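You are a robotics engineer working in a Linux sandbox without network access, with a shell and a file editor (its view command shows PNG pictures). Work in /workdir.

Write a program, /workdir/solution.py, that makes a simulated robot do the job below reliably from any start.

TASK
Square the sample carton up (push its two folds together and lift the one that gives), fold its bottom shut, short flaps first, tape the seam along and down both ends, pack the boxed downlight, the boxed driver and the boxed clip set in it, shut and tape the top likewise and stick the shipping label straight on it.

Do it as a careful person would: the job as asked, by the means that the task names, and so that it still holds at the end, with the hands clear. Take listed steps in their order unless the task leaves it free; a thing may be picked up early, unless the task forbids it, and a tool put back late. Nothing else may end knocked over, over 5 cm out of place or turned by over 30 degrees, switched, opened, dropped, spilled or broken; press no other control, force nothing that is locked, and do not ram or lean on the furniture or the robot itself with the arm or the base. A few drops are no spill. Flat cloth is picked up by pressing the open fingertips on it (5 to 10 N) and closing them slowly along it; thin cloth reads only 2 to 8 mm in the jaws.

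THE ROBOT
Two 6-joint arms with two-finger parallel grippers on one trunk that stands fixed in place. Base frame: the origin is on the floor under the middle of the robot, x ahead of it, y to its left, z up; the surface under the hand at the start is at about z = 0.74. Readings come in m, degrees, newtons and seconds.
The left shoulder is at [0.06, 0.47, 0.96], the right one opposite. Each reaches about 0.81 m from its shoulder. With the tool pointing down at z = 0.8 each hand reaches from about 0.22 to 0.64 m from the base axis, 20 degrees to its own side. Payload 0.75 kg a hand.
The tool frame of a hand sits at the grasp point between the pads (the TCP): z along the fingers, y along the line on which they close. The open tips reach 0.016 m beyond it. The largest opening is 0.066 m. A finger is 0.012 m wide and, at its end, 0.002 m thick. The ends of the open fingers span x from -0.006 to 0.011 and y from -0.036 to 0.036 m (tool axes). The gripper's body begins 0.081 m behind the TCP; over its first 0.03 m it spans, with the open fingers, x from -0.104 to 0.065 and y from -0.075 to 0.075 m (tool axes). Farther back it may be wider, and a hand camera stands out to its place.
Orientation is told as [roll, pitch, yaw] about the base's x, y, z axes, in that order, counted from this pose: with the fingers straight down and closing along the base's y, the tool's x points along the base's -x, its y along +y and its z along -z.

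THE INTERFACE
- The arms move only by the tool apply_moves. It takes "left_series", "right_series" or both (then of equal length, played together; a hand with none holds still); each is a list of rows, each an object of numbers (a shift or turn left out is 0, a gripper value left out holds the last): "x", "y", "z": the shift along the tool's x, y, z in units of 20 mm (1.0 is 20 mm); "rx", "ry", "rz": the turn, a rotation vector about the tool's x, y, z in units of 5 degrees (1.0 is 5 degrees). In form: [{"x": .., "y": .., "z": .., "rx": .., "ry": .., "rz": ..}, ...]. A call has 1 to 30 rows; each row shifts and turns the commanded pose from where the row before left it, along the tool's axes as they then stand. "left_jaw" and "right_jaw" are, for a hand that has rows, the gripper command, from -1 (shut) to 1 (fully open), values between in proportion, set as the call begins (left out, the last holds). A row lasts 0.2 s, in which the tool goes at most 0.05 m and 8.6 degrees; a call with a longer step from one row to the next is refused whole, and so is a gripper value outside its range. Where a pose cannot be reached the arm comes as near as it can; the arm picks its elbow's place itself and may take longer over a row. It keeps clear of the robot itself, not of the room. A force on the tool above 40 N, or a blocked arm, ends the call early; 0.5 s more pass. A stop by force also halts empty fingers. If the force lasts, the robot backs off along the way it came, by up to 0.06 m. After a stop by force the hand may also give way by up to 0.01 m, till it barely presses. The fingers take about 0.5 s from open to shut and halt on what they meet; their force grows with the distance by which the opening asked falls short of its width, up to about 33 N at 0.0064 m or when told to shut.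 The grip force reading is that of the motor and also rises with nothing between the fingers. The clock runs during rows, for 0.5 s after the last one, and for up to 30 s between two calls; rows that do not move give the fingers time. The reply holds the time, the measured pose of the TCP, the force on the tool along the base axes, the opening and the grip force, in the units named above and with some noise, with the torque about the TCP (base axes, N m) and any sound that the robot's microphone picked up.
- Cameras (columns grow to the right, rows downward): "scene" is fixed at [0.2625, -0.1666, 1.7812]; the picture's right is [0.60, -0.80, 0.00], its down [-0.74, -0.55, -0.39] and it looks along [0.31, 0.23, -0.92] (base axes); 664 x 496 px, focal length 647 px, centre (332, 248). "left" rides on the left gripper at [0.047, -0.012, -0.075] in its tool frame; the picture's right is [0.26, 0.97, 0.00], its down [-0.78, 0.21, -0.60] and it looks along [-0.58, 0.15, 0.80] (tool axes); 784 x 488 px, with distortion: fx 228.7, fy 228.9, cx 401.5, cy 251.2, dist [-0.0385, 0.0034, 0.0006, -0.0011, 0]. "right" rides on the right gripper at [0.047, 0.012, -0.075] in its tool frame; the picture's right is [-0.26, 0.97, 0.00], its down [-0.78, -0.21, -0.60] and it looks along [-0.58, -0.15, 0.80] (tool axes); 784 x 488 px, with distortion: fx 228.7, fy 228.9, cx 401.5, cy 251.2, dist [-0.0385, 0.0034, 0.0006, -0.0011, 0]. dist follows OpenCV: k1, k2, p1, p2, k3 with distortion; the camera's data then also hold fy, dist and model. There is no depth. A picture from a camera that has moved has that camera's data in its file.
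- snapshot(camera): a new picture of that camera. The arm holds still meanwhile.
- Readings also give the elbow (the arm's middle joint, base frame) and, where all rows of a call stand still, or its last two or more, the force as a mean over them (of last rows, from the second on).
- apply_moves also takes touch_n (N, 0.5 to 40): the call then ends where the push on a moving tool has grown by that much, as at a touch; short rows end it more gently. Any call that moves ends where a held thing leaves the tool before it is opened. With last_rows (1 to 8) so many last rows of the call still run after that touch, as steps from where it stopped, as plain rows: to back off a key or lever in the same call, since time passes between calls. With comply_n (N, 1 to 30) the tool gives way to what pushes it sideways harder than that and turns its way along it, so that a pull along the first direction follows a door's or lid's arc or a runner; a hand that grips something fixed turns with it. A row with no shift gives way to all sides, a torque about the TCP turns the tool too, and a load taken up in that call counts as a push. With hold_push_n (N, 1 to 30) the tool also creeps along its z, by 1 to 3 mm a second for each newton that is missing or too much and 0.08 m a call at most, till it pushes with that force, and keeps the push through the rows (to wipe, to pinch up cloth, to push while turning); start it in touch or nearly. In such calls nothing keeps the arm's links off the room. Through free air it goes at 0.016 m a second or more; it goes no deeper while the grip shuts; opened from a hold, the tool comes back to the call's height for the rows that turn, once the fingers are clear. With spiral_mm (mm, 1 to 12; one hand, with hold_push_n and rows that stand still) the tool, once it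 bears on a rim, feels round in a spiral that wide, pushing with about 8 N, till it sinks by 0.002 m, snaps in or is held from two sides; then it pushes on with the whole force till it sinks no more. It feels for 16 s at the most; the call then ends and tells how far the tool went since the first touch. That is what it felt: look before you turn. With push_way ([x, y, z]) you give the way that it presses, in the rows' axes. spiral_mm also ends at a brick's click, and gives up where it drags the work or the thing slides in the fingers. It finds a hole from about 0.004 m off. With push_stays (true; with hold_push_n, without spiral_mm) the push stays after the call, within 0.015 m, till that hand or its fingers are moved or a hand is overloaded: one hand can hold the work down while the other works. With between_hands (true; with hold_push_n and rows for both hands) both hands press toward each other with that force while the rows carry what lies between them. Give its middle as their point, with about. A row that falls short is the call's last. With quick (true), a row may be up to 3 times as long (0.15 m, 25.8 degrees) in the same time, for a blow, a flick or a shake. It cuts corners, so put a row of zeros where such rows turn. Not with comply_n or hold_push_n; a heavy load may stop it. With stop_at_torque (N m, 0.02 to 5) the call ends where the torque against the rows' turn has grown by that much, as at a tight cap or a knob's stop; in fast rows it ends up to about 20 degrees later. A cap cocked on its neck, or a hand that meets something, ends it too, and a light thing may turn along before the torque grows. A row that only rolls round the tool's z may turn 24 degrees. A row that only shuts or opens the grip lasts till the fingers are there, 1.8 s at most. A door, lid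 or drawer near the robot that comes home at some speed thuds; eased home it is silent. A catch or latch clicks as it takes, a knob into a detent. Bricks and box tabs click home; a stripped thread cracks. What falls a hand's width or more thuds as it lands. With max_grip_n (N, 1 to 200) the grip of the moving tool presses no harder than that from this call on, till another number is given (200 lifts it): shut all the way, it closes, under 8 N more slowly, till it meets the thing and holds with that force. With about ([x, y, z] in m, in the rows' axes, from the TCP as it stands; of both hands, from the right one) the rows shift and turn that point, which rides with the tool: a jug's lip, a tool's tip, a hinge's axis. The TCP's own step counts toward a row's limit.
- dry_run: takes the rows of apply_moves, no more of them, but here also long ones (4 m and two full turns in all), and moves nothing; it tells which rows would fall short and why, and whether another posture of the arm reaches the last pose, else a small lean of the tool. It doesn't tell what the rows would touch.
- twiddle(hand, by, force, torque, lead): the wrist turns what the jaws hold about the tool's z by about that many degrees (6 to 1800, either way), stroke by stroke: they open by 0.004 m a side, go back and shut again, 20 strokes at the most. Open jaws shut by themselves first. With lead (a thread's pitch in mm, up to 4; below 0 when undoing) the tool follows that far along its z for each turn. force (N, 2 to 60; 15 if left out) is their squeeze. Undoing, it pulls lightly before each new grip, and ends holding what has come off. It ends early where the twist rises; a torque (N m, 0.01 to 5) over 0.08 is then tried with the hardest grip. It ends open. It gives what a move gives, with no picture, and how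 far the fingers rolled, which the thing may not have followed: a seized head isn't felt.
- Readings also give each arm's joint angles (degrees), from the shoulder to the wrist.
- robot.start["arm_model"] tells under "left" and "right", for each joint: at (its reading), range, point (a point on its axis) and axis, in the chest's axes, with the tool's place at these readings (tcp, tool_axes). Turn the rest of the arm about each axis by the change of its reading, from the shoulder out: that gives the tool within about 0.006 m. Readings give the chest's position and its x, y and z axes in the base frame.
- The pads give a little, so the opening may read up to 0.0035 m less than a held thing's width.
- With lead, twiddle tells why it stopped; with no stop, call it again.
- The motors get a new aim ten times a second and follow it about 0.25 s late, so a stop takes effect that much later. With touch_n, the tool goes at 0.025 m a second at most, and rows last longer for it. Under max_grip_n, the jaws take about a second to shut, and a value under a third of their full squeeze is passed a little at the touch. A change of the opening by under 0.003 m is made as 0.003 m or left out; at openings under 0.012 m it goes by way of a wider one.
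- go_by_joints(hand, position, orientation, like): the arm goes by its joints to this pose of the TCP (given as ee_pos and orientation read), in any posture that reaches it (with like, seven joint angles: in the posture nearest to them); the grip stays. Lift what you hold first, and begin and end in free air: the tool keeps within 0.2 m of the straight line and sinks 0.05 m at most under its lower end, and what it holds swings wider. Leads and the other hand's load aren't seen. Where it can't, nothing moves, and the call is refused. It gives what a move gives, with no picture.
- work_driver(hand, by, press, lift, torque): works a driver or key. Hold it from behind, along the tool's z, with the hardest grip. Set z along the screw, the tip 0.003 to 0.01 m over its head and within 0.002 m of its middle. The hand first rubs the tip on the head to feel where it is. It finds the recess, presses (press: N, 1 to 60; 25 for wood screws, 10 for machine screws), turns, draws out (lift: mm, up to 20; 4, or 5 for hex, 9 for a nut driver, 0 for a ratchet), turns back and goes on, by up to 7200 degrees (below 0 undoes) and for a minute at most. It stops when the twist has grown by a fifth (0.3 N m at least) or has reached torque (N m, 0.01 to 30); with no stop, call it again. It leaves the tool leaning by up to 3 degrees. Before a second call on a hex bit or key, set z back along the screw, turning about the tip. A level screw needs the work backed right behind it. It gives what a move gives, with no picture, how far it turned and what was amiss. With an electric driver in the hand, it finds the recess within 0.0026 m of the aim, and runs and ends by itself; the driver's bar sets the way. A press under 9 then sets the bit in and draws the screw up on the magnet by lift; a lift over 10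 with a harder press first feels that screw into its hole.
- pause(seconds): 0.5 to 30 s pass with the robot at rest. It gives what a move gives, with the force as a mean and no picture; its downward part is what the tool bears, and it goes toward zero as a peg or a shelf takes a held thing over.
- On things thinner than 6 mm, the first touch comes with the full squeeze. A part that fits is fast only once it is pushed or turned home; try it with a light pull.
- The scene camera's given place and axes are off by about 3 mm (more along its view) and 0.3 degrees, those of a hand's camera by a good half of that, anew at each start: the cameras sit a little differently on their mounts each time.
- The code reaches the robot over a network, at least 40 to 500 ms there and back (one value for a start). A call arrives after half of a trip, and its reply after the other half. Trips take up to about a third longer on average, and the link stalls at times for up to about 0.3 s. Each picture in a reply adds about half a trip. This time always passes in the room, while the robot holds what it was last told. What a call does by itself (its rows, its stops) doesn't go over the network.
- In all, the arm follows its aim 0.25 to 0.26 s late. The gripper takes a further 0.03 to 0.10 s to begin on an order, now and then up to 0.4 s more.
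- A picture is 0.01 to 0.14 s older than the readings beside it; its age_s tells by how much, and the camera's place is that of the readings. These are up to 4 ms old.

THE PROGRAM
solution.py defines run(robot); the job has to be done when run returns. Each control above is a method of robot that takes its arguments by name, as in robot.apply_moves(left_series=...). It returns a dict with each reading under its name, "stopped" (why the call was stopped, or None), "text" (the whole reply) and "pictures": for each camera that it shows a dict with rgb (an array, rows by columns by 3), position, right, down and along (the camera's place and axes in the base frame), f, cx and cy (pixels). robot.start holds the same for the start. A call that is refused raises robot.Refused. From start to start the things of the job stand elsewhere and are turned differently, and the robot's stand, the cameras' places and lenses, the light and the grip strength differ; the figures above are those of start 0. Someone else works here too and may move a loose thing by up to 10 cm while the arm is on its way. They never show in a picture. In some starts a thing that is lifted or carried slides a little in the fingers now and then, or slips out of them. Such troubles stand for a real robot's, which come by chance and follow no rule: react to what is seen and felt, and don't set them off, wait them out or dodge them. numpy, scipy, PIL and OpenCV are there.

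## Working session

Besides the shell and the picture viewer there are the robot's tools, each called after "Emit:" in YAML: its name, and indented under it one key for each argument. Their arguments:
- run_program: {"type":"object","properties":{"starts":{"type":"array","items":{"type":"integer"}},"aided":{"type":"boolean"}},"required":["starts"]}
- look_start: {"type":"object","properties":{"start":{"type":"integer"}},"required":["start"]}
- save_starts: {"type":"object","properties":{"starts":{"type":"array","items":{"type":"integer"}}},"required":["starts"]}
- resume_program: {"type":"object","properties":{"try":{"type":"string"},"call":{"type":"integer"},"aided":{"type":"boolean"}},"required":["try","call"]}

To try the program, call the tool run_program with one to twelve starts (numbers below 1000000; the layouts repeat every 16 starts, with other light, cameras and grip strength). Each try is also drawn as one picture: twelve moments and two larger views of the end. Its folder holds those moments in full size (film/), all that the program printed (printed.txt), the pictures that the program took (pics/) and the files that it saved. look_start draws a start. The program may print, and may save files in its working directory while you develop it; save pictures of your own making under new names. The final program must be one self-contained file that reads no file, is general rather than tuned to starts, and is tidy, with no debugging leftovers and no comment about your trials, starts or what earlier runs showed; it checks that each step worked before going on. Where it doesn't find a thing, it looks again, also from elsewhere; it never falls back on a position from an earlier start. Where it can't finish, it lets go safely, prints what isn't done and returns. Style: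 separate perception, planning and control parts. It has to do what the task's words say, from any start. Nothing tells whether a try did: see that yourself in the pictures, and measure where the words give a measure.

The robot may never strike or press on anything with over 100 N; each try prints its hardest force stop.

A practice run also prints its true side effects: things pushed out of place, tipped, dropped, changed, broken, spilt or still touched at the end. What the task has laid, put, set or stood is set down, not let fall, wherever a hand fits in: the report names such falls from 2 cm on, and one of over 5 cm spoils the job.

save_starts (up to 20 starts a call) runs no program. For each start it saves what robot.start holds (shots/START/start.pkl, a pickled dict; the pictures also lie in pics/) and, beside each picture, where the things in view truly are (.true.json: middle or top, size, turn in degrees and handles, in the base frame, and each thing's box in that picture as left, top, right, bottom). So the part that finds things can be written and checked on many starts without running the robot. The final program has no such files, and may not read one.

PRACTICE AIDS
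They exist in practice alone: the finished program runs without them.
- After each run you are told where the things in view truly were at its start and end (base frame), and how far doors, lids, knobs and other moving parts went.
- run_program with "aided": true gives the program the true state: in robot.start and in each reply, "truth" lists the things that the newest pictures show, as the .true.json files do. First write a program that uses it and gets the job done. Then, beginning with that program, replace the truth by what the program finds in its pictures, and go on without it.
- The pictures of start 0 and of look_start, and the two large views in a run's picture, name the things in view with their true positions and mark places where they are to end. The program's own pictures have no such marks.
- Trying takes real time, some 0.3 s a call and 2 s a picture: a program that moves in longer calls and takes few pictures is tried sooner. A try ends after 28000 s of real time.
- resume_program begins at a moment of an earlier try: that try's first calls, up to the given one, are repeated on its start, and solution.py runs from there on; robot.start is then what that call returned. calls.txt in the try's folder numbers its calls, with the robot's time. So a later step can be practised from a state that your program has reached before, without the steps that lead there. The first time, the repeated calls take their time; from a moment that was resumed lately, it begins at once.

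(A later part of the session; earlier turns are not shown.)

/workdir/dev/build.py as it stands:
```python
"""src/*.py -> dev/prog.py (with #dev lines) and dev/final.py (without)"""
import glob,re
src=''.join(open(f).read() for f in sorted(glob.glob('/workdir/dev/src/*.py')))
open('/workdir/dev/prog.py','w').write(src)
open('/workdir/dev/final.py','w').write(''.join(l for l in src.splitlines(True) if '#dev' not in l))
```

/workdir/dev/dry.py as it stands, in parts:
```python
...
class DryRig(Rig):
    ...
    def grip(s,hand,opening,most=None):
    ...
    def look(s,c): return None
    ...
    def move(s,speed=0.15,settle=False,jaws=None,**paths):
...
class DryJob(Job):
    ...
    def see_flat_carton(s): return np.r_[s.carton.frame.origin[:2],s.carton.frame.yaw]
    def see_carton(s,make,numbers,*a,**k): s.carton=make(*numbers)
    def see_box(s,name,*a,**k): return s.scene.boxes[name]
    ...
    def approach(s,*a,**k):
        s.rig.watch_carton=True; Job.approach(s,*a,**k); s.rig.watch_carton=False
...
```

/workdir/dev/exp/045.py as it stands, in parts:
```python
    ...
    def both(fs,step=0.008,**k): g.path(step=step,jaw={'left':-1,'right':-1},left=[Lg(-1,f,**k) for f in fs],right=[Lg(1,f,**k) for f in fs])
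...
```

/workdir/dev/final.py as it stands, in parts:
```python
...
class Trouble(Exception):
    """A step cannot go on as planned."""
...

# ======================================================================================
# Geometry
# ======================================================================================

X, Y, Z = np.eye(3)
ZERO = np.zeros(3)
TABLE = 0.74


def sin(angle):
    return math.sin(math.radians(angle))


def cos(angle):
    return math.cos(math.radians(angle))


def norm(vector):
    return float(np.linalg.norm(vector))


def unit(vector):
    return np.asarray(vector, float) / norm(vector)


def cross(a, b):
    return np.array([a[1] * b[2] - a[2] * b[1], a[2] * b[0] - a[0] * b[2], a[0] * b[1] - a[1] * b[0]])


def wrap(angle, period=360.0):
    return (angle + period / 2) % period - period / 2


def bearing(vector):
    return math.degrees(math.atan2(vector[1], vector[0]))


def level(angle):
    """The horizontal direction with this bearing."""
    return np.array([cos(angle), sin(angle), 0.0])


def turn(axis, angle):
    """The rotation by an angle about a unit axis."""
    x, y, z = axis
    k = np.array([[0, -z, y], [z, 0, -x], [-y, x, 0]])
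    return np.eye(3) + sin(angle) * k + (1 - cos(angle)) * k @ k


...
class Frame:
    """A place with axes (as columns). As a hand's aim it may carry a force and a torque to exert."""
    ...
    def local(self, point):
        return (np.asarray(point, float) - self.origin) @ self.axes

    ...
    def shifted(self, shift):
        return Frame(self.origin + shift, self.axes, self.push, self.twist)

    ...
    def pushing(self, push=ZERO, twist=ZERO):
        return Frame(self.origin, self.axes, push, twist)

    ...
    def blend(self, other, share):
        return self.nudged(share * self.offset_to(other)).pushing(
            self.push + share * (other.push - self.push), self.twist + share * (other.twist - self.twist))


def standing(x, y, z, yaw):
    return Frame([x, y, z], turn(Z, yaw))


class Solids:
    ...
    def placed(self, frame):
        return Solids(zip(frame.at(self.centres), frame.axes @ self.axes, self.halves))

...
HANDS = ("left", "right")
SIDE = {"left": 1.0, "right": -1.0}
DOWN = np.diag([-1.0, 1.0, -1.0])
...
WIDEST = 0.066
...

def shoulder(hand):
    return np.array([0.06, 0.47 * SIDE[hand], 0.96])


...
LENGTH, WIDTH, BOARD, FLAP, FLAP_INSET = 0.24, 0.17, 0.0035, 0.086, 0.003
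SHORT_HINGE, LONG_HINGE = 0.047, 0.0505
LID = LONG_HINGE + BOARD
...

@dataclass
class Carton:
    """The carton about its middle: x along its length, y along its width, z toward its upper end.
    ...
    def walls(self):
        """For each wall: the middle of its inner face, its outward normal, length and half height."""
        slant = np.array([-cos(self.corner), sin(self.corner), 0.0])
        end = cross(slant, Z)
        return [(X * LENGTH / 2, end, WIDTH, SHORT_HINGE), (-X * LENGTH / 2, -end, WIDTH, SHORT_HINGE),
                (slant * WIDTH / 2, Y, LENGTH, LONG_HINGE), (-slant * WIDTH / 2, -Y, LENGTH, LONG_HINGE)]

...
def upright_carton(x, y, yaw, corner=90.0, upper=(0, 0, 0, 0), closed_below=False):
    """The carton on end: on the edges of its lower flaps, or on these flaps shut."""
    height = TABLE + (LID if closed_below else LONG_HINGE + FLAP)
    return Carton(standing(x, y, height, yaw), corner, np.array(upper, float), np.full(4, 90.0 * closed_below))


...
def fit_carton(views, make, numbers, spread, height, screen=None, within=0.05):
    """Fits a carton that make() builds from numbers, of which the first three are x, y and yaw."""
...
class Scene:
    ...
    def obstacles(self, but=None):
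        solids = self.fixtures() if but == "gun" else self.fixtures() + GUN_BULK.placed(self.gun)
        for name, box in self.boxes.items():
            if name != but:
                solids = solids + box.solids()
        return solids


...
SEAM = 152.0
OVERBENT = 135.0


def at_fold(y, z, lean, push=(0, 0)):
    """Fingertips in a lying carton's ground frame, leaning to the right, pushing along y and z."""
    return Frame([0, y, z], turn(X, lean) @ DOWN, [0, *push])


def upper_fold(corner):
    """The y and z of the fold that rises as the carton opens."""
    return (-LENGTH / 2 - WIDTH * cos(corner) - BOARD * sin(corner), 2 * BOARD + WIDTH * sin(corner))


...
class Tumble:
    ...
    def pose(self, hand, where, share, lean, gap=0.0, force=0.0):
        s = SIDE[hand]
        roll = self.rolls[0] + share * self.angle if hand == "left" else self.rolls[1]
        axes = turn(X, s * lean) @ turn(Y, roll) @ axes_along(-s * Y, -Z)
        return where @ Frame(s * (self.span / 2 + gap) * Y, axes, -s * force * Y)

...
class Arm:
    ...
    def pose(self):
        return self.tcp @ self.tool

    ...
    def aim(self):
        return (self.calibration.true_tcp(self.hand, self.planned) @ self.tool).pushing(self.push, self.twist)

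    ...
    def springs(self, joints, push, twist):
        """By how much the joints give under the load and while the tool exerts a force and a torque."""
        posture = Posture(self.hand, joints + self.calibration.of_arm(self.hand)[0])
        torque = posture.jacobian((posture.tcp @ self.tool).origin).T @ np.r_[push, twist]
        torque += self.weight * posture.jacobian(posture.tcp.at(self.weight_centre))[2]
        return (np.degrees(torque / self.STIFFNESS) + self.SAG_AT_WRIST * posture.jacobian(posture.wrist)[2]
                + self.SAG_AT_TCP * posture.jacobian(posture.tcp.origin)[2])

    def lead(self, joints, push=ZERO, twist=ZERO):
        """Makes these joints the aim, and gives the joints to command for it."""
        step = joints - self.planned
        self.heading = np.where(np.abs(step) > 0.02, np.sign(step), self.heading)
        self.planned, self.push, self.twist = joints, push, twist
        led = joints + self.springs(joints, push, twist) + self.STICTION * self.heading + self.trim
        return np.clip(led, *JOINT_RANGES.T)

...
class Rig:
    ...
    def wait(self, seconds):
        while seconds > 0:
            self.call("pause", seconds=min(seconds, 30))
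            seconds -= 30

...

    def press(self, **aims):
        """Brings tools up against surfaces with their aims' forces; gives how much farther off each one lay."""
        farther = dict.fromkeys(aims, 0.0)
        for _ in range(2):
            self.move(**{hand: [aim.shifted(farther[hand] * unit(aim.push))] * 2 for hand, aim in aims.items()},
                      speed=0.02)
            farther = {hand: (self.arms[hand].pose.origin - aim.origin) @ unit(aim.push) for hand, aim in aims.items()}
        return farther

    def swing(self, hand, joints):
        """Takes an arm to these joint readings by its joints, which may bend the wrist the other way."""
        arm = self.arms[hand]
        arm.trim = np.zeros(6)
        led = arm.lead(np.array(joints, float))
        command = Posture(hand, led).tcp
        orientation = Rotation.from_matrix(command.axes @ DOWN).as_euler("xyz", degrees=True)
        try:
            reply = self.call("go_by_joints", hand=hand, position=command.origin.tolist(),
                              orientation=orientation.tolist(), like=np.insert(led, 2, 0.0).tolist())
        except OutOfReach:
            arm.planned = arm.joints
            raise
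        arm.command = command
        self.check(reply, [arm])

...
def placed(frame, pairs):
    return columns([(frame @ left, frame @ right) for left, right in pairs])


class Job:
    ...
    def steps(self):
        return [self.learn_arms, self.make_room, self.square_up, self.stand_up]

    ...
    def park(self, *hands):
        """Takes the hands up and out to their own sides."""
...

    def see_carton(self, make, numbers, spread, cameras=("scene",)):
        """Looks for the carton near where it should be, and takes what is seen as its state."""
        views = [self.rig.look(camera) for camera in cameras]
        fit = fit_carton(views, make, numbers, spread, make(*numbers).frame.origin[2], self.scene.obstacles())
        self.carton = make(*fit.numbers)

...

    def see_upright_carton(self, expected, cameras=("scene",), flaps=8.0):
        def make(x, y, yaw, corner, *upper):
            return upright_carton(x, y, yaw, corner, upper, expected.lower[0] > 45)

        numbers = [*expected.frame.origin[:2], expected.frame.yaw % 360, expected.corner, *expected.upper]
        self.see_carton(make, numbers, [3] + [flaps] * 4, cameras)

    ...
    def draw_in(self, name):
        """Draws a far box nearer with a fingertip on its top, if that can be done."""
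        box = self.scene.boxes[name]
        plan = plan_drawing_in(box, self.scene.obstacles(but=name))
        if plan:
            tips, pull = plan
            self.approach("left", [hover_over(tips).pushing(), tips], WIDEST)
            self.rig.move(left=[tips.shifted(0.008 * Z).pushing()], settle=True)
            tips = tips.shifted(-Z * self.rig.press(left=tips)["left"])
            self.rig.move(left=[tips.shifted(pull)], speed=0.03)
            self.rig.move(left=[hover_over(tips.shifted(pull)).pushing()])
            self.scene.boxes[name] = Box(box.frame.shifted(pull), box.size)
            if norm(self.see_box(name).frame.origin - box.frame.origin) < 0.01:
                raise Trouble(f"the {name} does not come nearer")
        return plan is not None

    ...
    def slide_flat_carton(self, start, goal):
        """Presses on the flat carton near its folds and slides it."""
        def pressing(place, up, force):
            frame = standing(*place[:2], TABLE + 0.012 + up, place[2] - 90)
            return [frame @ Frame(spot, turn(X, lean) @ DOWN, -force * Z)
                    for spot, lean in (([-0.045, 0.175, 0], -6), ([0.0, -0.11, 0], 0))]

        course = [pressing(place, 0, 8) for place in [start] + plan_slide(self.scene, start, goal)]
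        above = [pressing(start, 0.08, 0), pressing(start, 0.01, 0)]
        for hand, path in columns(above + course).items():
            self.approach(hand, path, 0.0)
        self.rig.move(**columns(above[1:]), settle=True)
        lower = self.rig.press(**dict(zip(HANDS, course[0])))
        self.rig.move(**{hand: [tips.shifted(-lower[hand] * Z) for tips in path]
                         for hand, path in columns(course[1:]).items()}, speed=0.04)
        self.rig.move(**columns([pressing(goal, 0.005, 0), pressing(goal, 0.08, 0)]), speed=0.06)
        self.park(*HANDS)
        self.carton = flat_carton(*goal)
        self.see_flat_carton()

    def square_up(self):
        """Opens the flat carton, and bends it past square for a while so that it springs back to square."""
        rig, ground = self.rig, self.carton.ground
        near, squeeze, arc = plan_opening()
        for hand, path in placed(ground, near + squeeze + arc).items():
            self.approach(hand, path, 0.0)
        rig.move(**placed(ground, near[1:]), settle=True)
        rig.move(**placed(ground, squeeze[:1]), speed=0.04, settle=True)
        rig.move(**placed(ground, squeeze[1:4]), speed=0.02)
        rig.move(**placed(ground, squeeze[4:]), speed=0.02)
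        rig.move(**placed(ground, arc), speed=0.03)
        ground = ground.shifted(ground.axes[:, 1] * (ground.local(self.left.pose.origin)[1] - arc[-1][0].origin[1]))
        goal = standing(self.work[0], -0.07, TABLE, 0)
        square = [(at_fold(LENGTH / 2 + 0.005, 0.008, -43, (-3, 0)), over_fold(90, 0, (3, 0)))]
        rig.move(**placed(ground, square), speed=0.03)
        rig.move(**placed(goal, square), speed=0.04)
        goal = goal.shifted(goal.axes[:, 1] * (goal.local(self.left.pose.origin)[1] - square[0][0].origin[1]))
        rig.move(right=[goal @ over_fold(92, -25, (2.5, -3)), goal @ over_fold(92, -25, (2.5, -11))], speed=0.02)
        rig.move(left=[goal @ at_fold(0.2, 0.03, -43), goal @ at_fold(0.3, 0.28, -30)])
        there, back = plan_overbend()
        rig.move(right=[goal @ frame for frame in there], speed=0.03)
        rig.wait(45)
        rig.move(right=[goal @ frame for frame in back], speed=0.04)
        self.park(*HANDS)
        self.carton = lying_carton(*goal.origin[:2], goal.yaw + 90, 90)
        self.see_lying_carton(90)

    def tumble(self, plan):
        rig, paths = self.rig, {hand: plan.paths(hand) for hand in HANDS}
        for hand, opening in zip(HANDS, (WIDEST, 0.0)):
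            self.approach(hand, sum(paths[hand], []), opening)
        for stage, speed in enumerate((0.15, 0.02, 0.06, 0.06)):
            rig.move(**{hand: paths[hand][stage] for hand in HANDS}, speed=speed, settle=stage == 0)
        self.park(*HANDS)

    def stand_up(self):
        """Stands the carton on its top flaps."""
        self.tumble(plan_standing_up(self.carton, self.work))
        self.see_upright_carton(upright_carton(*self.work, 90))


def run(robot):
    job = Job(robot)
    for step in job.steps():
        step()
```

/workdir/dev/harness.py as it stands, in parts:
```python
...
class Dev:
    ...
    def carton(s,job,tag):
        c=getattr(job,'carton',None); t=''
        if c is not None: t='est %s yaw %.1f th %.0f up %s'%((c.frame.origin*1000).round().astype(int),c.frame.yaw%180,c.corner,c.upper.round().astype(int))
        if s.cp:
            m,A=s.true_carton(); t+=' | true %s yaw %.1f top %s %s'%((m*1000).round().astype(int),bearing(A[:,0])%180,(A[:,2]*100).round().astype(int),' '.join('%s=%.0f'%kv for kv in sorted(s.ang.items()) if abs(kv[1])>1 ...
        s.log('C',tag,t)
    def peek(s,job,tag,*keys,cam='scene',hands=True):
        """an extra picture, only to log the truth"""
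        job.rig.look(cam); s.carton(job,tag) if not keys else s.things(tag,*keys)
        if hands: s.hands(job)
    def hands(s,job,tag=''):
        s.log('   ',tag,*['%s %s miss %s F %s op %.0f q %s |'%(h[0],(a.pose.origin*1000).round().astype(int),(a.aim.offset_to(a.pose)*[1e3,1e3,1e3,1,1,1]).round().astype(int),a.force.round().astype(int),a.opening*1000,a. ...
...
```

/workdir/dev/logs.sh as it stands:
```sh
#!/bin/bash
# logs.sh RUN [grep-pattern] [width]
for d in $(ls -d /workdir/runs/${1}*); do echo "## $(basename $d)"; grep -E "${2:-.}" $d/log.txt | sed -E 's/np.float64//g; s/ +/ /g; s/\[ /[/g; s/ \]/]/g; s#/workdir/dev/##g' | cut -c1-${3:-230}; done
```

```bash
cd /workdir && python3 - <<'EOF'
import re
def sub(path, old, new):
    s=open(path).read(); assert s.count(old)==1,(path,old[:60],s.count(old)); open(path,'w').write(s.replace(old,new))
def between(path, a, b, new):
    s=open(path).read(); i=s.index(a); j=s.index(b,i); open(path,'w').write(s[:i]+new+s[j:])
open('dev/ed.py','w').write('''def sub(path, old, new):
    path='/workdir/dev/src/'+path+'.py'; s=open(path).read(); assert s.count(old)==1,(path,old[:60],s.count(old)); open(path,'w').write(s.replace(old,new))
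def between(path, a, b, new):
    """replaces from the start of a up to (not including) b; b=None: to the end"""
    path='/workdir/dev/src/'+path+'.py'; s=open(path).read(); assert s.count(a)==1,(path,a,s.count(a)); i=s.index(a); j=len(s) if b is None else s.index(b,i+1); open(path,'w').write(s[:i]+new+s[j:])
''')
EOF
cat > /tmp/e.py <<'EOF'
from ed import *
sub('20_shapes','''def shoulder(hand):''','''def leaning(toward, lean, yaw=0.0):
    """The axes of a hand that points down, is turned by the yaw, and leans its body toward a bearing."""
    return turn(level(toward + 90), lean) @ turn(Z, yaw) @ DOWN


def shoulder(hand):''')
between('44_plan_carton','def upper_fold(corner):','@dataclass\nclass Tumble','''def raised_fold(corner):
    """The y and z of the crease that rises as the carton opens."""
    return -LENGTH / 2 - WIDTH * cos(corner), BOARD + WIDTH * sin(corner)


def beside_fold(corner, force):
    """The shut right fingertips beside the rising fold, which bears on the finger's flank."""
    y, z = raised_fold(corner)
    depth, lean = np.interp(corner, (20, 40, 60, 80), (0.002, 0.006, 0.011, 0.014)), np.interp(corner, (20, 60), (8, 0))
    y -= BOARD * sin(corner) + 0.002 + depth * math.tan(math.radians(20 - lean))
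    return at_fold(y, z + BOARD - depth, lean, (force, 0))


def astride_fold(corner, clear, push=(0, 0)):
    """The open right fingertips astride the raised fold: one on the end wall, one this far above the top."""
    y, z = raised_fold(corner)
    lean = min(45, 90 - corner / 2)
    drop = STRADDLE * sin(lean) - BOARD - clear
    inward = min(drop - 1.4 * BOARD, (drop * cos(corner) - BOARD) / sin(corner))
    return at_fold(y + inward + STRADDLE / 2 * cos(lean), z - drop + STRADDLE / 2 * sin(lean), lean, push)


def stopper(corner, force, gap=0.0):
    """The left fingertips planted on the table at the fold that stays down, leaning away from the rising wall."""
    return at_fold(LENGTH / 2 + 0.004 + gap, 0.001, np.interp(corner, (30, 70), (-29, -43)), (-force, -4))


def plan_opening():
    """Both hands' paths, in the ground frame, that push the folds together and lift the one that gives."""
    left, right = LENGTH / 2 + 0.003, -LENGTH / 2 - WIDTH - 0.003
    near = [(at_fold(left + 0.012, z, -29), at_fold(right - 0.012, z, 8)) for z in (0.16, 0.02)]
    near.append((at_fold(left + 0.008, 0.005, -29), at_fold(right - 0.008, 0.006, 8)))
    lift = [(at_fold(left, 0.003, -29, (-1, 0)), at_fold(right, 0.005, 8, (1, 0))),
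            (stopper(0, 3), at_fold(right, 0.005, 8, (3, 0))),
            (stopper(0, 8), at_fold(right, 0.005, 8, (8, 0))),
            (stopper(0, 11), at_fold(right + 0.002, 0.04, 8, (11, 1))),
            (stopper(0, 23), at_fold(right + 0.002, 0.04, 8, (23, 2)))]
    lift += [(stopper(corner, force), beside_fold(corner, force))
             for corner, force in ((20, 18), (30, 12), (40, 9), (50, 8), (60, 7), (70, 6), (82, 4))]
    lower = [(stopper(corner, 1), beside_fold(corner, 0)) for corner in (70, 60, 50, 40, 30, 20)]
    return near, lift, lower + [(at_fold(left + 0.02, z, -29), at_fold(right - 0.005, z + 0.06, 8)) for z in (0.01, 0.12)]


def plan_straddling(corner):
    """Both hands' paths that take the half open carton by its raised fold and bring it up to square."""
    aside = astride_fold(corner, 0.013).shifted(-0.045 * Y)
    near = [(stopper(corner, 0, 0.012).pushing().shifted(Z * up), aside.shifted(Z * rise))
            for up, rise in ((0.2, 0.12), (0.006, 0.0))]
    lift = [(stopper(corner, 0, 0.002), astride_fold(corner, 0.013))]
    return near, lift + [(stopper(c, 3), astride_fold(c, 0.008, (3.5, 1))) for c in np.linspace(corner + 3, 87, 7)]


def plan_overbend():
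    """The right hand's path that bends the carton past square, and the one that lets it come back.

    It presses down while it pushes, so that the table holds the carton once the left hand has left.
    """
    there = [astride_fold(corner, 0, push) for corner, push in (
        (95, (3, -13)), (103, (2, -11)), (111, (1, -9)), (119, (1, -8)), (127, (1, -7)), (OVERBENT, (3, -11)))]
    back = [astride_fold(corner, 0, (0, -1)) for corner in (127, 119, 111, 103, 95)]
    away = astride_fold(84, 0.012)
    return there, back + [away, away.shifted(0.03 * (Z - Y)), away.shifted(0.12 * Z - 0.05 * Y)]


''')
sub('44_plan_carton','OVERBENT = 135.0\n','OVERBENT = 135.0\nSTRADDLE = 0.05\n')
open('/workdir/dev/src/46_plan_flaps.py','w').write('''

# ======================================================================================
# Planning: the flaps. All frames are given in the upright carton's own frame.
# ======================================================================================

FLAP_SPRING = (2.5, 2.5, 3.5, 3.5)


def on_flap(flap, angle, axes, reach, along=0.0, gap=0.0):
    """Fingertips on the outer face of an upper flap, this far from its crease; in touch they bear its spring."""
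    middle, out, _, height = Carton(Frame()).walls()[flap]
    way, face = Z * cos(angle) - out * sin(angle), out * cos(angle) + Z * sin(angle)
    force = 0.0 if gap else FLAP_SPRING[flap] * min(angle / 60, 1.5) * 0.05 / reach
    return Frame(middle + Z * height + reach * way + (BOARD + 0.002 + gap) * face + along * cross(Z, out), axes, -force * face)


def plan_short_flap(hand, most):
    """A hand's paths to its short flap, to fold it this far, and away. It leans clear of the far long flap."""
    s = SIDE[hand]

    def tips(angle, gap=0.0):
        axes = turn(X, -20) @ turn(Y, s * np.interp(angle, (0, 130), (55, 0))) @ turn(Z, -90) @ DOWN
        return on_flap(HANDS.index(hand), angle, axes, 0.05, -s * 0.035, gap)

    near = [tips(0, 0.04).shifted(0.09 * Z), tips(0, 0.02)]
    away = [tips(angle, 0.001) for angle in np.arange(most - 10, 65, -10)] + [tips(70, 0.09)]
    return near, [tips(angle) for angle in np.r_[np.arange(0, most, 10), most]], away


def flap_pinch(up=0.0):
    """The right fingertips round the long flap on the +y side."""
    return Frame([-0.025, (WIDTH + BOARD) / 2, LONG_HINGE + FLAP - 0.036 + up], turn(Y, -20) @ DOWN)


SEAM_HOLD = leaning(0, 35, 180)


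def plan_long_flap(hand):
    """A hand's paths to its long flap and to fold it shut."""
    flap, axes = (3, SEAM_HOLD) if hand == "left" else (2, leaning(98, 35, -SEAM))
    near = [on_flap(flap, 0, axes, reach, 0.005, gap) for reach, gap in ((0.15, 0.03), (0.06, 0.018))]
    return near, [on_flap(flap, angle, axes, 0.06, 0.005) for angle in range(0, 91, 10)]


def holding_seam(x, y=0.0, force=9.0):
    """The left fingertips on the shut flaps; with the jaws open they hold both."""
    return Frame([x, y, LID + 0.004], SEAM_HOLD, -force * Z)
''')
sub('50_control','''        step = joints - self.planned
        self.heading = np.where(np.abs(step) > 0.02, np.sign(step), self.heading)
        self.planned, self.push, self.twist = joints, push, twist
        led = joints + self.springs(joints, push, twist) + self.STICTION * self.heading + self.trim
''','''        sprung = joints + self.springs(joints, push, twist)
        step = sprung - self.planned - self.springs(self.planned, self.push, self.twist)
        self.heading = np.where(np.abs(step) > 0.02, np.sign(step), self.heading)
        self.planned, self.push, self.twist = joints, push, twist
        led = sprung + self.STICTION * self.heading + self.trim
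''')
sub('60_job','self.square_up, self.stand_up]','self.square_up, self.stand_up, self.shut_bottom]')
between('60_job','    def see_carton(self','    def see_upright_carton','''    def see_carton(self, make, guesses, spread, cameras=("scene",)):
        """Looks for the carton near where it may be, and takes the best fit as its state."""
        views = [self.rig.look(camera) for camera in cameras]
        fit = max((fit_carton(views, make, numbers, spread, make(*numbers).frame.origin[2], self.scene.obstacles())
                   for numbers in guesses), key=lambda fit: fit.merit)
        self.carton = make(*fit.numbers)
        DEV.carton(self, "seen %d/%d doubt %s" % (fit.matched, fit.expected, fit.doubt[:4] * [1000, 1000, 1, 1]))  #dev

    def see_lying_carton(self, corners):
        ground = self.carton.ground
        self.see_carton(lying_carton, [[*ground.origin[:2], ground.yaw + 90, corner] for corner in corners], [12])

''')
sub('60_job','self.see_carton(make, numbers, [3]','self.see_carton(make, [numbers], [3]')
between('60_job','    def square_up(self):','    def tumble(self','''    def square_up(self):
        """Opens the flat carton, and bends it past square for a while so that it springs back to square."""
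        for _ in range(5):
            if self.carton.corner > 82:
                return
            if self.carton.corner < 16:
                self.lift_fold()
            else:
                self.overbend()
            self.park(*HANDS)
            self.see_lying_carton((5, 30, 60, 90))
        raise Trouble("the carton does not stay square")

    def lift_fold(self):
        """Pushes the two folds together, lifts the one that gives, and lets it down to where it then rests."""
        rig = self.rig
        near, lift, lower = (placed(self.carton.ground, part) for part in plan_opening())
        for hand in HANDS:
            self.approach(hand, near[hand] + lift[hand], 0.0)
        rig.move(**{hand: near[hand][1:2] for hand in HANDS}, settle=True)
        rig.move(**{hand: near[hand][2:] for hand in HANDS}, speed=0.04, settle=True)
        rig.move(**lift, speed=0.025)
        DEV.peek(self, "arc")  #dev
        rig.wait(15)
        rig.move(**lower, speed=0.06)

    def overbend(self):
        rig, ground = self.rig, self.carton.ground
        near, lift = (placed(ground, part) for part in plan_straddling(self.carton.corner))
        for hand, opening in zip(HANDS, (0.0, STRADDLE)):
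            self.approach(hand, near[hand] + lift[hand], opening)
        rig.move(**near, settle=True)
        rig.move(**lift, speed=0.035)
        DEV.peek(self, "square")  #dev
        ground = ground.shifted(ground.axes[:, 1] * ground.local(self.left.pose.origin - self.left.aim.origin + ground.origin)[1])
        tips = ground @ astride_fold(88, 0, (3.5, -14))
        ground = ground.shifted(-Z * rig.press(-Z, right=tips)["right"])
        DEV.peek(self, "pressed")  #dev
        rig.move(left=[ground @ at_fold(0.2, 0.04, -43), ground @ at_fold(0.3, 0.28, -30)])
        DEV.peek(self, "free")  #dev
        there, back = ([ground @ frame for frame in part] for part in plan_overbend())
        rig.move(right=there, speed=0.03)
        DEV.peek(self, "over")  #dev
        rig.wait(45)
        rig.move(right=back, speed=0.06)

''')
sub('60_job','self.rig.press(left=tips)','self.rig.press(-Z, left=tips)')
sub('60_job','self.rig.press(**dict','self.rig.press(-Z, **dict')
between('50_control','    def press(self','    def swing(','''    def press(self, way, **aims):
        """Brings tools up against surfaces with their aims' forces; gives how much farther that way each one lay."""
        farther = dict.fromkeys(aims, 0.0)
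        for _ in range(2):
            self.move(**{hand: [aim.shifted(farther[hand] * way)] * 2 for hand, aim in aims.items()}, speed=0.02)
            farther = {hand: (self.arms[hand].pose.origin - aim.origin) @ way for hand, aim in aims.items()}
        return farther

''')
sub('60_job','''        self.see_upright_carton(upright_carton(*self.work, 90))
''','''        self.see_upright_carton(upright_carton(*self.work, 90))

    def shut_bottom(self):
        self.fold_short_flaps(156)
        self.see_upright_carton(replace(self.carton, upper=np.array([99.0, 99, 0, 0])))
        self.drag_carton(self.work, SEAM)
        self.fold_long_flaps()

    def fold_short_flaps(self, most):
        """Folds the short flaps well past shut and keeps them so for a while, that they stay down."""
        rig = self.rig
        near, fold, away = ({hand: [self.carton.frame @ tips for tips in plan_short_flap(hand, most)[k]]
                             for hand in HANDS} for k in range(3))
        for hand in HANDS:
            self.approach(hand, near[hand] + fold[hand], 0.0)
        rig.move(**near, settle=True)
        rig.move(**fold, speed=0.04)
        DEV.peek(self, "shorts")  #dev
        rig.wait(50)
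        rig.move(**away, speed=0.08)
        self.park(*HANDS)

    def drag_carton(self, place, yaw):
        """Pinches a long flap and draws the upright carton over the table."""
        rig, start = self.rig, self.carton.frame
        goal = standing(*place, start.origin[2], yaw)
        course = [start.blend(goal, share) @ flap_pinch() for share in np.linspace(0, 1, 9)]
        self.approach("right", [start @ flap_pinch(0.08)] + course, 0.04)
        rig.move(right=course[:1], speed=0.08, settle=True)
        rig.grip("right", 0.0)
        rig.move(right=course, speed=0.04)
        DEV.peek(self, "dragged")  #dev
        rig.grip("right", 0.04)
        rig.move(right=[goal @ flap_pinch(0.08)])
        self.park("right")
        self.see_upright_carton(replace(self.carton, frame=goal))

    def fold_long_flaps(self):
        """Folds both long flaps shut, and leaves the left hand holding them."""
        rig, frame = self.rig, self.carton.frame
        near, fold = ({hand: [frame @ tips for tips in plan_long_flap(hand)[k]] for hand in HANDS} for k in range(2))
        for hand in HANDS:
            self.approach(hand, near[hand] + fold[hand], 0.0)
        rig.move(**near, settle=True)
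        rig.move(**fold, speed=0.03)
        DEV.peek(self, "longs")  #dev
        rig.move(left=[frame @ holding_seam(0.06, -0.03, 5)], speed=0.04)
        rig.move(left=[frame @ holding_seam(0.06, 0.0, 5)], speed=0.06, jaws={"left": WIDEST})
        rig.press(-Z, left=frame @ holding_seam(0.06))
        self.park("right")
        self.see_upright_carton(replace(self.carton, upper=np.full(4, 90.0)), flaps=2.0)
        DEV.hands(self, "held")  #dev
''')
EOF
./py /tmp/e.py && sed -i 's/def see_carton(s,make,numbers,\*a,\*\*k): s.carton=make(\*numbers)/def see_carton(s,make,guesses,*a,**k): s.carton=make(*guesses[0])\n    def see_lying_carton(s,corners): g=s.carton.ground; s.carton=lying_carton(*g.origin[:2],g.yaw+90,28 if s.carton.corner<10 else 90)/' dev/dry.py && python3 dev/build.py && ./py dev/dry.py all square_up,stand_up,shut_bottom 2>&1 | cut -c1-260
```

```text
0 work [418. -40.] l:dow l:dri l:cli 365s/6s 
    shut_bottom: hands 0 (park:1540)
1 work [385. -40.] l:dri l:cli 344s/6s 
    shut_bottom: hands 0 (park:1540)
2 work [385. -40.] l:dow l:cli r:dri l:dri 387s/7s 
    square_up: l downlight 6 (overbend:1760)
    shut_bottom: hands 0 (park:1540)
3 work [385. -40.] l:dri 334s/5s 
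    shut_bottom: hands 0 (park:1540)
4 work [385. -40.] l:dri 331s/4s 
    shut_bottom: hands 0 (park:1540)
5 work [385. -20.] l:dow 332s/4s 
    square_up: r joint 3 (overbend:1763)
    shut_bottom: hands 0 (park:1540)
6 work [385. -40.] l:dri l:cli 349s/5s 
    shut_bottom: hands 0 (park:1540)
7 work [385. -40.] l:dow l:dri l:cli 363s/6s 
    shut_bottom: hands 0 (park:1540)
8 work [385. -40.] l:dri 332s/5s 
    shut_bottom: hands 0 (park:1540)
9 work [385. -40.] l:dow l:cli 347s/6s 
    shut_bottom: hands 0 (park:1540)
10 work [385. -40.] l:dow l:dri 344s/6s 
    shut_bottom: hands 0 (park:1540)
11 work [385. -40.] l:cli 328s/5s 
    shut_bottom: hands 0 (park:1540)
12 work [418. -40.] l:dri l:dow 358s/5s 
    shut_bottom: hands 0 (park:1540)
13 work [385. -40.] l:dri l:cli 352s/4s 
    shut_bottom: hands 0 (park:1540)
14 work [385. -40.] l:dow l:dri 353s/6s 
    shut_bottom: hands 0 (park:1540)
15 work [385. -40.] l:dri l:cli 344s/6s 
    shut_bottom: hands 0 (park:1540)
```

```bash
cd /workdir && cat > /tmp/e.py <<'EOF'
from ed import *
sub('60_job','''        rig.press(-Z, left=frame @ holding_seam(0.06))
        self.park("right")
''','''        rig.press(-Z, left=frame @ holding_seam(0.06))
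        rig.move(right=[self.right.aim.pushing().shifted(frame.axes @ [-0.03, 0.09, 0.09])])
        self.park("right")
''')
EOF
./py /tmp/e.py && python3 dev/build.py && ./py dev/dry.py 5,11 2>&1 | cut -c1-260
```

```text
5 work [385. -20.] l:dow 333s/5s 
    square_up: r joint 3 (overbend:1763)
    shut_bottom: hands 2 (fold_short_flaps:1796)
11 work [385. -40.] l:cli 329s/5s 
    shut_bottom: hands 2 (fold_short_flaps:1796)
```

Emit:
resume_program:
  try: "059_start11"
  call: 100
  aided: true

```text
start 11: the program ran to its end; ended at 278 s after 37 calls; force stops 0; side effects: order right is still touched; order back is still touched; picture: runs/060_start11/film.png
truly, at the start (base frame, m): sample carton middle [0.378, 0.009, 0.742], turned -102.0 degrees; boxed downlight middle [0.495, 0.324, 0.761], turned -60.0 degrees; sample carton inside top [0.334, 0.018, 0.828], turned -102.0 degrees; boxed driver middle [0.305, 0.422, 0.756], turned 6.0 degrees; boxed clip set middle [0.321, 0.292, 0.755], turned -37.0 degrees; shipping label middle [0.66, -0.255, 0.815], turned -91.0 degrees; sample carton back wall middle [0.343, -0.158, 0.752], turned to 178.0 degrees (shut 90.0, open 0.0); sample carton back bottom flap middle [0.251, -0.138, 0.752], turned to 0.0 degrees (shut 90.0, open 0.0); sample carton left wall middle [0.385, 0.043, 0.749], turned to 2.0 degrees (shut 90.0, open 0.0); sample carton back top flap middle [0.434, -0.177, 0.752], turned to 0.0 degrees (shut 90.0, open 0.0); sample carton front bottom flap middle [0.286, 0.028, 0.742], turned to 0.0 degrees (shut 90.0, open 0.0); sample carton left bottom flap middle [0.297, 0.062, 0.749], turned to 0.0 degrees (shut 90.0, open 0.0); sample carton front top flap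 middle [0.469, -0.011, 0.742], turned to 0.0 degrees (shut 90.0, open 0.0); sample carton left top flap middle [0.473, 0.024, 0.749], turned to 0.0 degrees (shut 90.0, open 0.0); leaflet middle [0.727, 0.136, 0.873], turned -86.0 degrees; red tape gun middle [0.428, -0.428, 0.769], turned -16.0 degrees
truly, at the end (base frame, m): sample carton middle [0.383, 0.003, 0.742], turned -92.0 degrees; boxed downlight middle [0.495, 0.324, 0.761], turned -60.0 degrees; sample carton inside top [0.338, 0.004, 0.828], turned -92.0 degrees; boxed driver middle [0.305, 0.422, 0.756], turned 6.0 degrees; boxed clip set middle [0.318, 0.339, 0.755], turned 0.0 degrees; shipping label middle [0.66, -0.255, 0.815], turned -91.0 degrees; sample carton right wall middle [0.38, -0.071, 0.815], turned to 123.5 degrees (shut 90.0, open 0.0); sample carton right bottom flap middle [0.291, -0.069, 0.815], turned to -0.0 degrees (shut 90.0, open 0.0); sample carton back wall middle [0.386, 0.097, 0.887], turned to 56.5 degrees (shut 90.0, open 0.0); sample carton right top flap middle [0.47, -0.074, 0.815], turned to -0.0 degrees (shut 90.0, open 0.0); sample carton back bottom flap middle [0.292, 0.1, 0.887], turned to 0.0 degrees (shut 90.0, open 0.0); sample carton back top flap middle [0.479, 0.094, 0.887], turned to -0.0 degrees (shut 90.0, open 0.0); sample carton front bottom flap middle [0.289, 0.006, 0.742], turned to 0.1 degrees (shut 90.0, open 0.0); sample carton front top flap middle [0.476, 0.0, 0.742], turned to 0.0 degrees (shut 90.0, open 0.0); sample carton left wall middle [0.388, 0.172, 0.813], turned to 123.5 degrees (shut 90.0, open 0.0); sample carton left bottom flap middle [0.298, 0.174, 0.814], turned to 0.2 degrees (shut 90.0, open 0.0)
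truly, parts that move: sample carton back wall turns from 90 (shut) to 0 (open) degrees: 178 at the start, 56.5 to 178 on the way, 56.5 at the end; sample carton back bottom flap turns from 90 (shut) to 0 (open) degrees: 0 at the start, 0 to 0 on the way, 0 at the end; sample carton left wall turns from 90 (shut) to 0 (open) degrees: 2 at the start, 2 to 123.5 on the way, 123.5 at the end; sample carton back top flap turns from 90 (shut) to 0 (open) degrees: 0 at the start, 0 to 0 on the way, -0 at the end; sample carton front bottom flap turns from 90 (shut) to 0 (open) degrees: 0 at the start, 0 to 0.1 on the way, 0.1 at the end; sample carton left bottom flap turns from 90 (shut) to 0 (open) degrees: 0 at the start, 0 to 0.2 on the way, 0.2 at the end; sample carton front top flap turns from 90 (shut) to 0 (open) degrees: 0 at the start, 0 to 0 on the way, 0 at the end; sample carton left top flap turns from 90 (shut) to 0 (open) degrees: 0 at the start, 0 to 0 on the way, -0 at the end
```

```bash
cd /workdir && dev/logs.sh 060 . 220
```

```text
## 060_start11
100/178 RESUMED 0.05
113/210 C arc est [386 -88 746] yaw 88.8 th 2 up [0 0 0 0] | true [383 -16 829] yaw 88.4 top [100 -3 0] th=82
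113/210 l [388 120 742] miss [-2 -1 1 -1 0 0] F [1 2 8] op 0 q [32 39 111 83 37 -47] | r [387 -153 910] miss [2 5 8 1 -1 0] F [-4 -6 5] op 0 q [44 21 87 1 72 47] |
122/242 C seen 130/130 doubt [0.3 0.2 0.1 0.5] est [388 -76 785] yaw 88.8 th 30 up [0 0 0 0] | true [384 -16 828] yaw 89.4 top [100 -1 0] th=82
129/263 C square est [388 -76 785] yaw 88.8 th 30 up [0 0 0 0] | true [383 -3 833] yaw 88.4 top [100 -3 0] th=85
129/263 l [394 127 742] miss [2 5 1 0 0 0] F [-3 10 15] op 0 q [31 39 110 81 37 -46] | r [386 -113 910] miss [-1 3 3 0 0 0] F [-3 -5 0] op 50 q [32 15 110 60 46 -7] |
133/268 C pressed est [388 -76 785] yaw 88.8 th 30 up [0 0 0 0] | true [383 0 830] yaw 88.1 top [100 -3 0] th=88
133/268 l [394 127 742] miss [2 5 1 0 0 0] F [-4 9 14] op 0 q [31 39 110 81 37 -46] | r [384 -107 900] miss [-3 1 0 0 0 0] F [3 -1 12] op 52 q [33 17 110 61 44 -7] |
136/273 C free est [388 -76 785] yaw 88.8 th 30 up [0 0 0 0] | true [383 0 829] yaw 88.3 top [100 -3 0] th=88
136/273 l [397 302 1022] miss [1 0 1 0 0 0] F [1 0 -2] op 0 q [10 -2 103 31 76 -2] | r [384 -107 900] miss [-3 0 0 0 0 0] F [2 -1 10] op 52 q [33 17 110 61 44 -7] |
137/278 STOPPED stopped in row 17 (right hand): the held thing left the tool; the commanded pose is now the measured one
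137/278 EXC File "prog.py", line 1763, in overbend
 rig.move(right=there, speed=0.03)
 ~~~~~~~~^^^^^^^^^^^^^^^^^^^^^^^^^
 File "prog.py", line 1449, in move
 self.check(self.call("apply_moves", **series), arms)
 ~~~~~~~~~~^^^^^^^^^^^^^^^^^^^^^^^^^^^^^^^^^^^^^^^^^^
 File "prog.py", line 1458, in check
 raise Trouble(f"a move was stopped: {reply['stopped']}")
prog.Trouble: a move was stopped: stopped in row 17 (right hand): the held thing left the tool; the commanded pose is now the measured one
137/278 END real 45 s
```

```bash
cd /workdir && cat > /tmp/e.py <<'EOF'
from ed import *
sub('60_job','zip(HANDS, (0.0, STRADDLE))','zip(HANDS, (0.0, STRADDLE - 0.004))')
sub('60_job','rig.move(right=there, speed=0.03)','rig.move(right=there, speed=0.03, jaws={"right": STRADDLE})')
sub('60_job','rig.move(right=back, speed=0.06)','rig.move(right=back, speed=0.06, jaws={"right": STRADDLE + 0.004})')
sub('60_job','''        ground = ground.shifted(-Z * rig.press(-Z, right=tips)["right"])''','''        ground = ground.shifted(-Z * (rig.press(-Z, right=tips)["right"] + 0.001))''')
EOF
./py /tmp/e.py && python3 dev/build.py
```

```text
(no output)
```

Emit:
resume_program:
  try: "059_start11"
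  call: 100
  aided: true

```text
start 11: the program ran to its end; ended at 540 s after 122 calls; force stops 0; side effects: order back bottom is still touched; order front bottom is still touched; picture: runs/061_start11/film.png
truly, at the start (base frame, m): sample carton middle [0.378, 0.009, 0.742], turned -102.0 degrees; boxed downlight middle [0.495, 0.324, 0.761], turned -60.0 degrees; sample carton inside top [0.334, 0.018, 0.828], turned -102.0 degrees; boxed driver middle [0.305, 0.422, 0.756], turned 6.0 degrees; boxed clip set middle [0.321, 0.292, 0.755], turned -37.0 degrees; shipping label middle [0.66, -0.255, 0.815], turned -91.0 degrees; sample carton back wall middle [0.343, -0.158, 0.752], turned to 178.0 degrees (shut 90.0, open 0.0); sample carton back bottom flap middle [0.251, -0.138, 0.752], turned to 0.0 degrees (shut 90.0, open 0.0); sample carton left wall middle [0.385, 0.043, 0.749], turned to 2.0 degrees (shut 90.0, open 0.0); sample carton back top flap middle [0.434, -0.177, 0.752], turned to 0.0 degrees (shut 90.0, open 0.0); sample carton front bottom flap middle [0.286, 0.028, 0.742], turned to 0.0 degrees (shut 90.0, open 0.0); sample carton left bottom flap middle [0.297, 0.062, 0.749], turned to 0.0 degrees (shut 90.0, open 0.0); sample carton front top flap middle [0.469, -0.011, 0.742], turned to 0.0 degrees (shut 90.0, open 0.0); sample carton left top flap middle [0.473, 0.024, 0.749], turned to 0.0 degrees (shut 90.0, open 0.0); leaflet middle [0.727, 0.136, 0.873], turned -86.0 degrees; red tape gun middle [0.428, -0.428, 0.769], turned -16.0 degrees
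truly, at the end (base frame, m): sample carton middle [0.357, -0.11, 0.876], turned -19.0 degrees; boxed downlight middle [0.495, 0.324, 0.761], turned -60.0 degrees; sample carton inside top [0.385, -0.028, 0.921], turned -19.0 degrees; boxed driver middle [0.305, 0.422, 0.756], turned 6.0 degrees; boxed clip set middle [0.318, 0.339, 0.755], turned 0.0 degrees; shipping label middle [0.66, -0.255, 0.815], turned -91.0 degrees; sample carton left bottom flap middle [0.308, 0.0, 0.92], turned to 93.7 degrees (shut 90.0, open 0.0); sample carton back bottom flap middle [0.393, 0.016, 0.928], turned to 88.5 degrees (shut 90.0, open 0.0); sample carton front bottom flap middle [0.371, -0.069, 0.928], turned to 88.7 degrees (shut 90.0, open 0.0); sample carton left wall middle [0.267, 0.013, 0.876], turned to 92.1 degrees (shut 90.0, open 0.0); sample carton back wall middle [0.407, 0.056, 0.876], turned to 87.9 degrees (shut 90.0, open 0.0); sample carton right bottom flap middle [0.456, -0.054, 0.92], turned to 94.3 degrees (shut 90.0, open 0.0); sample carton left top flap middle [0.267, 0.013, 0.786], turned to -0.0 degrees (shut 90.0, open 0.0); sample carton right wall middle [0.497, -0.066, 0.876], turned to 92.1 degrees (shut 90.0, open 0.0); sample carton back top flap middle [0.407, 0.057, 0.783], turned to -0.7 degrees (shut 90.0, open 0.0); sample carton front top flap middle [0.358, -0.108, 0.783], turned to 2.7 degrees (shut 90.0, open 0.0)
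truly, parts that move: sample carton back wall turns from 90 (shut) to 0 (open) degrees: 178 at the start, 45 to 178 on the way, 87.9 at the end; sample carton back bottom flap turns from 90 (shut) to 0 (open) degrees: 0 at the start, 0 to 90.4 on the way, 88.5 at the end; sample carton left wall turns from 90 (shut) to 0 (open) degrees: 2 at the start, 2 to 135 on the way, 92.1 at the end; sample carton back top flap turns from 90 (shut) to 0 (open) degrees: 0 at the start, -2 to 1 on the way, -0.7 at the end; sample carton front bottom flap turns from 90 (shut) to 0 (open) degrees: 0 at the start, -0.2 to 90.4 on the way, 88.7 at the end; sample carton left bottom flap turns from 90 (shut) to 0 (open) degrees: 0 at the start, 0 to 153.8 on the way, 93.7 at the end; sample carton front top flap turns from 90 (shut) to 0 (open) degrees: 0 at the start, 0 to 2.7 on the way, 2.7 at the end; sample carton left top flap turns from 90 (shut) to 0 (open) degrees: 0 at the start, 0 to 0 on the way, -0 at the end
```

```bash
cd /workdir && dev/logs.sh 061 . 220 | tail -n +7
```

```text
131/266 l [393 124 742] miss [2 3 1 0 0 0] F [-1 6 9] op 0 q [31 39 110 82 37 -46] | r [387 -112 912] miss [0 4 4 1 0 0] F [-4 -4 1] op 46 q [32 15 110 61 46 -7] |
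135/270 C pressed est [387 -76 786] yaw 89.0 th 30 up [0 0 0 0] | true [383 -1 830] yaw 88.0 top [100 -3 0] th=90
135/270 l [393 124 742] miss [2 3 1 0 0 0] F [-1 7 10] op 0 q [31 39 111 83 37 -47] | r [387 -109 901] miss [0 2 1 0 0 0] F [0 -3 7] op 48 q [33 17 109 61 45 -7] |
138/275 C free est [387 -76 786] yaw 89.0 th 30 up [0 0 0 0] | true [382 -1 829] yaw 88.1 top [100 -3 0] th=89
138/275 l [394 300 1021] miss [0 0 0 0 0 0] F [-1 0 -3] op 0 q [11 -3 104 31 76 -2] | r [386 -109 901] miss [0 2 1 0 0 0] F [0 -2 7] op 48 q [33 17 109 61 45 -7] |
141/282 C over est [387 -76 786] yaw 89.0 th 30 up [0 0 0 0] | true [383 63 803] yaw 88.1 top [100 -3 0] th=135
141/282 l [395 300 1023] miss [1 0 2 0 0 0] F [1 0 -2] op 0 q [11 -3 103 31 76 -2] | r [387 4 859] miss [-2 1 0 0 0 0] F [-4 -9 10] op 49 q [50 37 74 19 55 44] |
150/342 C seen 105/122 doubt [0.2 3.2 0.1 1.1] est [383 7 828] yaw 88.8 th 94 up [0 0 0 0] | true [379 60 804] yaw 88.1 top [100 -3 0] th=135
151/344 === MARK before stand_up
153/346 posture [9. 5. 119. 89. 79. 147.] the left arm's joints cannot follow at [0.4 0.1 0.9]: [23. 32. 113. 109. 77. 176.]
159/362 C tumble 0 est [383 7 828] yaw 88.8 th 94 up [0 0 0 0] | true [377 6 828] yaw 88.4 top [100 -3 0] th=94
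159/362 l [385 143 869] miss [0 0 1 0 0 0] F [-2 1 2] op 66 q [19 36 120 -77 -77 -70] | r [379 -128 869] miss [0 0 0 0 0 0] F [-3 -1 2] op 0 q [22 36 121 109 77 -141] |
162/366 C tumble 1 est [383 7 828] yaw 88.8 th 94 up [0 0 0 0] | true [380 11 829] yaw 88.5 top [100 -3 0] th=83
162/366 l [388 132 868] miss [3 1 0 0 0 1] F [-3 16 1] op 66 q [21 37 119 -75 -76 -70] | r [383 -119 869] miss [3 -2 1 0 0 -1] F [-1 -15 -2] op 0 q [23 36 120 111 76 -141] |
166/376 C tumble 2 est [383 7 828] yaw 88.8 th 94 up [0 0 0 0] | true [382 -39 876] yaw 88.9 top [0 0 -100] th=91
166/376 l [428 87 877] miss [3 4 0 0 0 0] F [-4 17 4] op 66 q [25 40 107 -72 -71 27] | r [425 -164 878] miss [0 0 1 0 0 0] F [-3 -15 4] op 0 q [14 37 113 99 79 -134] |
169/384 C tumble 3 est [383 7 828] yaw 88.8 th 94 up [0 0 0 0] | true [383 -39 876] yaw 88.9 top [0 0 -100] th=91
169/384 l [425 174 1061] miss [0 0 1 0 0 0] F [0 0 -3] op 66 q [13 11 110 -90 -76 55] | r [425 -254 1059] miss [0 0 -1 0 0 0] F [1 1 -2] op 0 q [0 10 112 85 88 -106] |
175/397 C seen 159/160 doubt [0.3 0.3 0.1 0.2] est [388 -38 876] yaw 89.2 th 89 up [0 1 -1 1] | true [383 -39 877] yaw 89.1 top [1 0 -100] th=91
176/398 === MARK before shut_bottom
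183/417 C shorts est [388 -38 876] yaw 89.2 th 89 up [0 1 -1 1] | true [379 -39 876] yaw 89.1 top [0 0 -100] bt=-2 lb=154 rb=154 th=91
183/417 l [427 57 878] miss [2 1 -2 0 0 0] F [4 -9 1] op 0 q [55 35 74 -18 61 57] | r [424 -134 880] miss [2 -1 0 0 0 0] F [3 6 1] op 0 q [49 23 92 -19 55 62] |
192/481 C seen 138/147 doubt [0.3 0.3 0.2 0.3] est [385 -36 876] yaw 89.3 th 90 up [99 99 -2 2] | true [379 -38 876] yaw 89.2 top [0 0 -100] bt=-2 lb=154 rb=94 th=91
200/498 C dragged est [385 -36 876] yaw 89.3 th 90 up [99 99 -2 2] | true [385 -44 877] yaw 151.1 top [1 0 -100] bt=-2 lb=94 rb=94 th=88
200/498 r [366 -129 977] miss [0 0 0 0 0 0] F [-5 -3 0] op 2 q [39 25 70 19 94 -111] |
206/510 C seen 142/154 doubt [0.3 0.4 0.1 0.3] est [389 -40 876] yaw 151.0 th 91 up [99 99 -1 1] | true [386 -44 876] yaw 151.1 top [1 0 -100] bt=-2 lb=94 rb=94 th=88
212/525 C longs est [389 -40 876] yaw 151.0 th 91 up [99 99 -1 1] | true [400 -37 876] yaw 155.8 top [0 0 -100] bb=90 fb=89 lb=94 rb=94 th=88
212/525 l [414 -5 935] miss [17 11 3 0 -1 1] F [2 2 9] op 0 q [60 28 79 -26 46 42] | r [385 -67 933] miss [3 -2 1 0 0 0] F [1 -2 7] op 0 q [46 14 102 24 36 33] |
221/538 C seen 81/81 doubt [0.4 0.3 0.2 0.4] est [385 -23 876] yaw 161.2 th 88 up [90 90 90 90] | true [382 -27 876] yaw 161.1 top [0 0 -100] bb=89 fb=89 ft=3 lb=94 rb=94 th=92
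221/538 held l [344 -7 937] miss [7 4 2 0 0 1] F [2 3 6] op 66 q [68 23 87 -30 46 52] |
222/540 === MARK before end
222/540 END real 173 s
```

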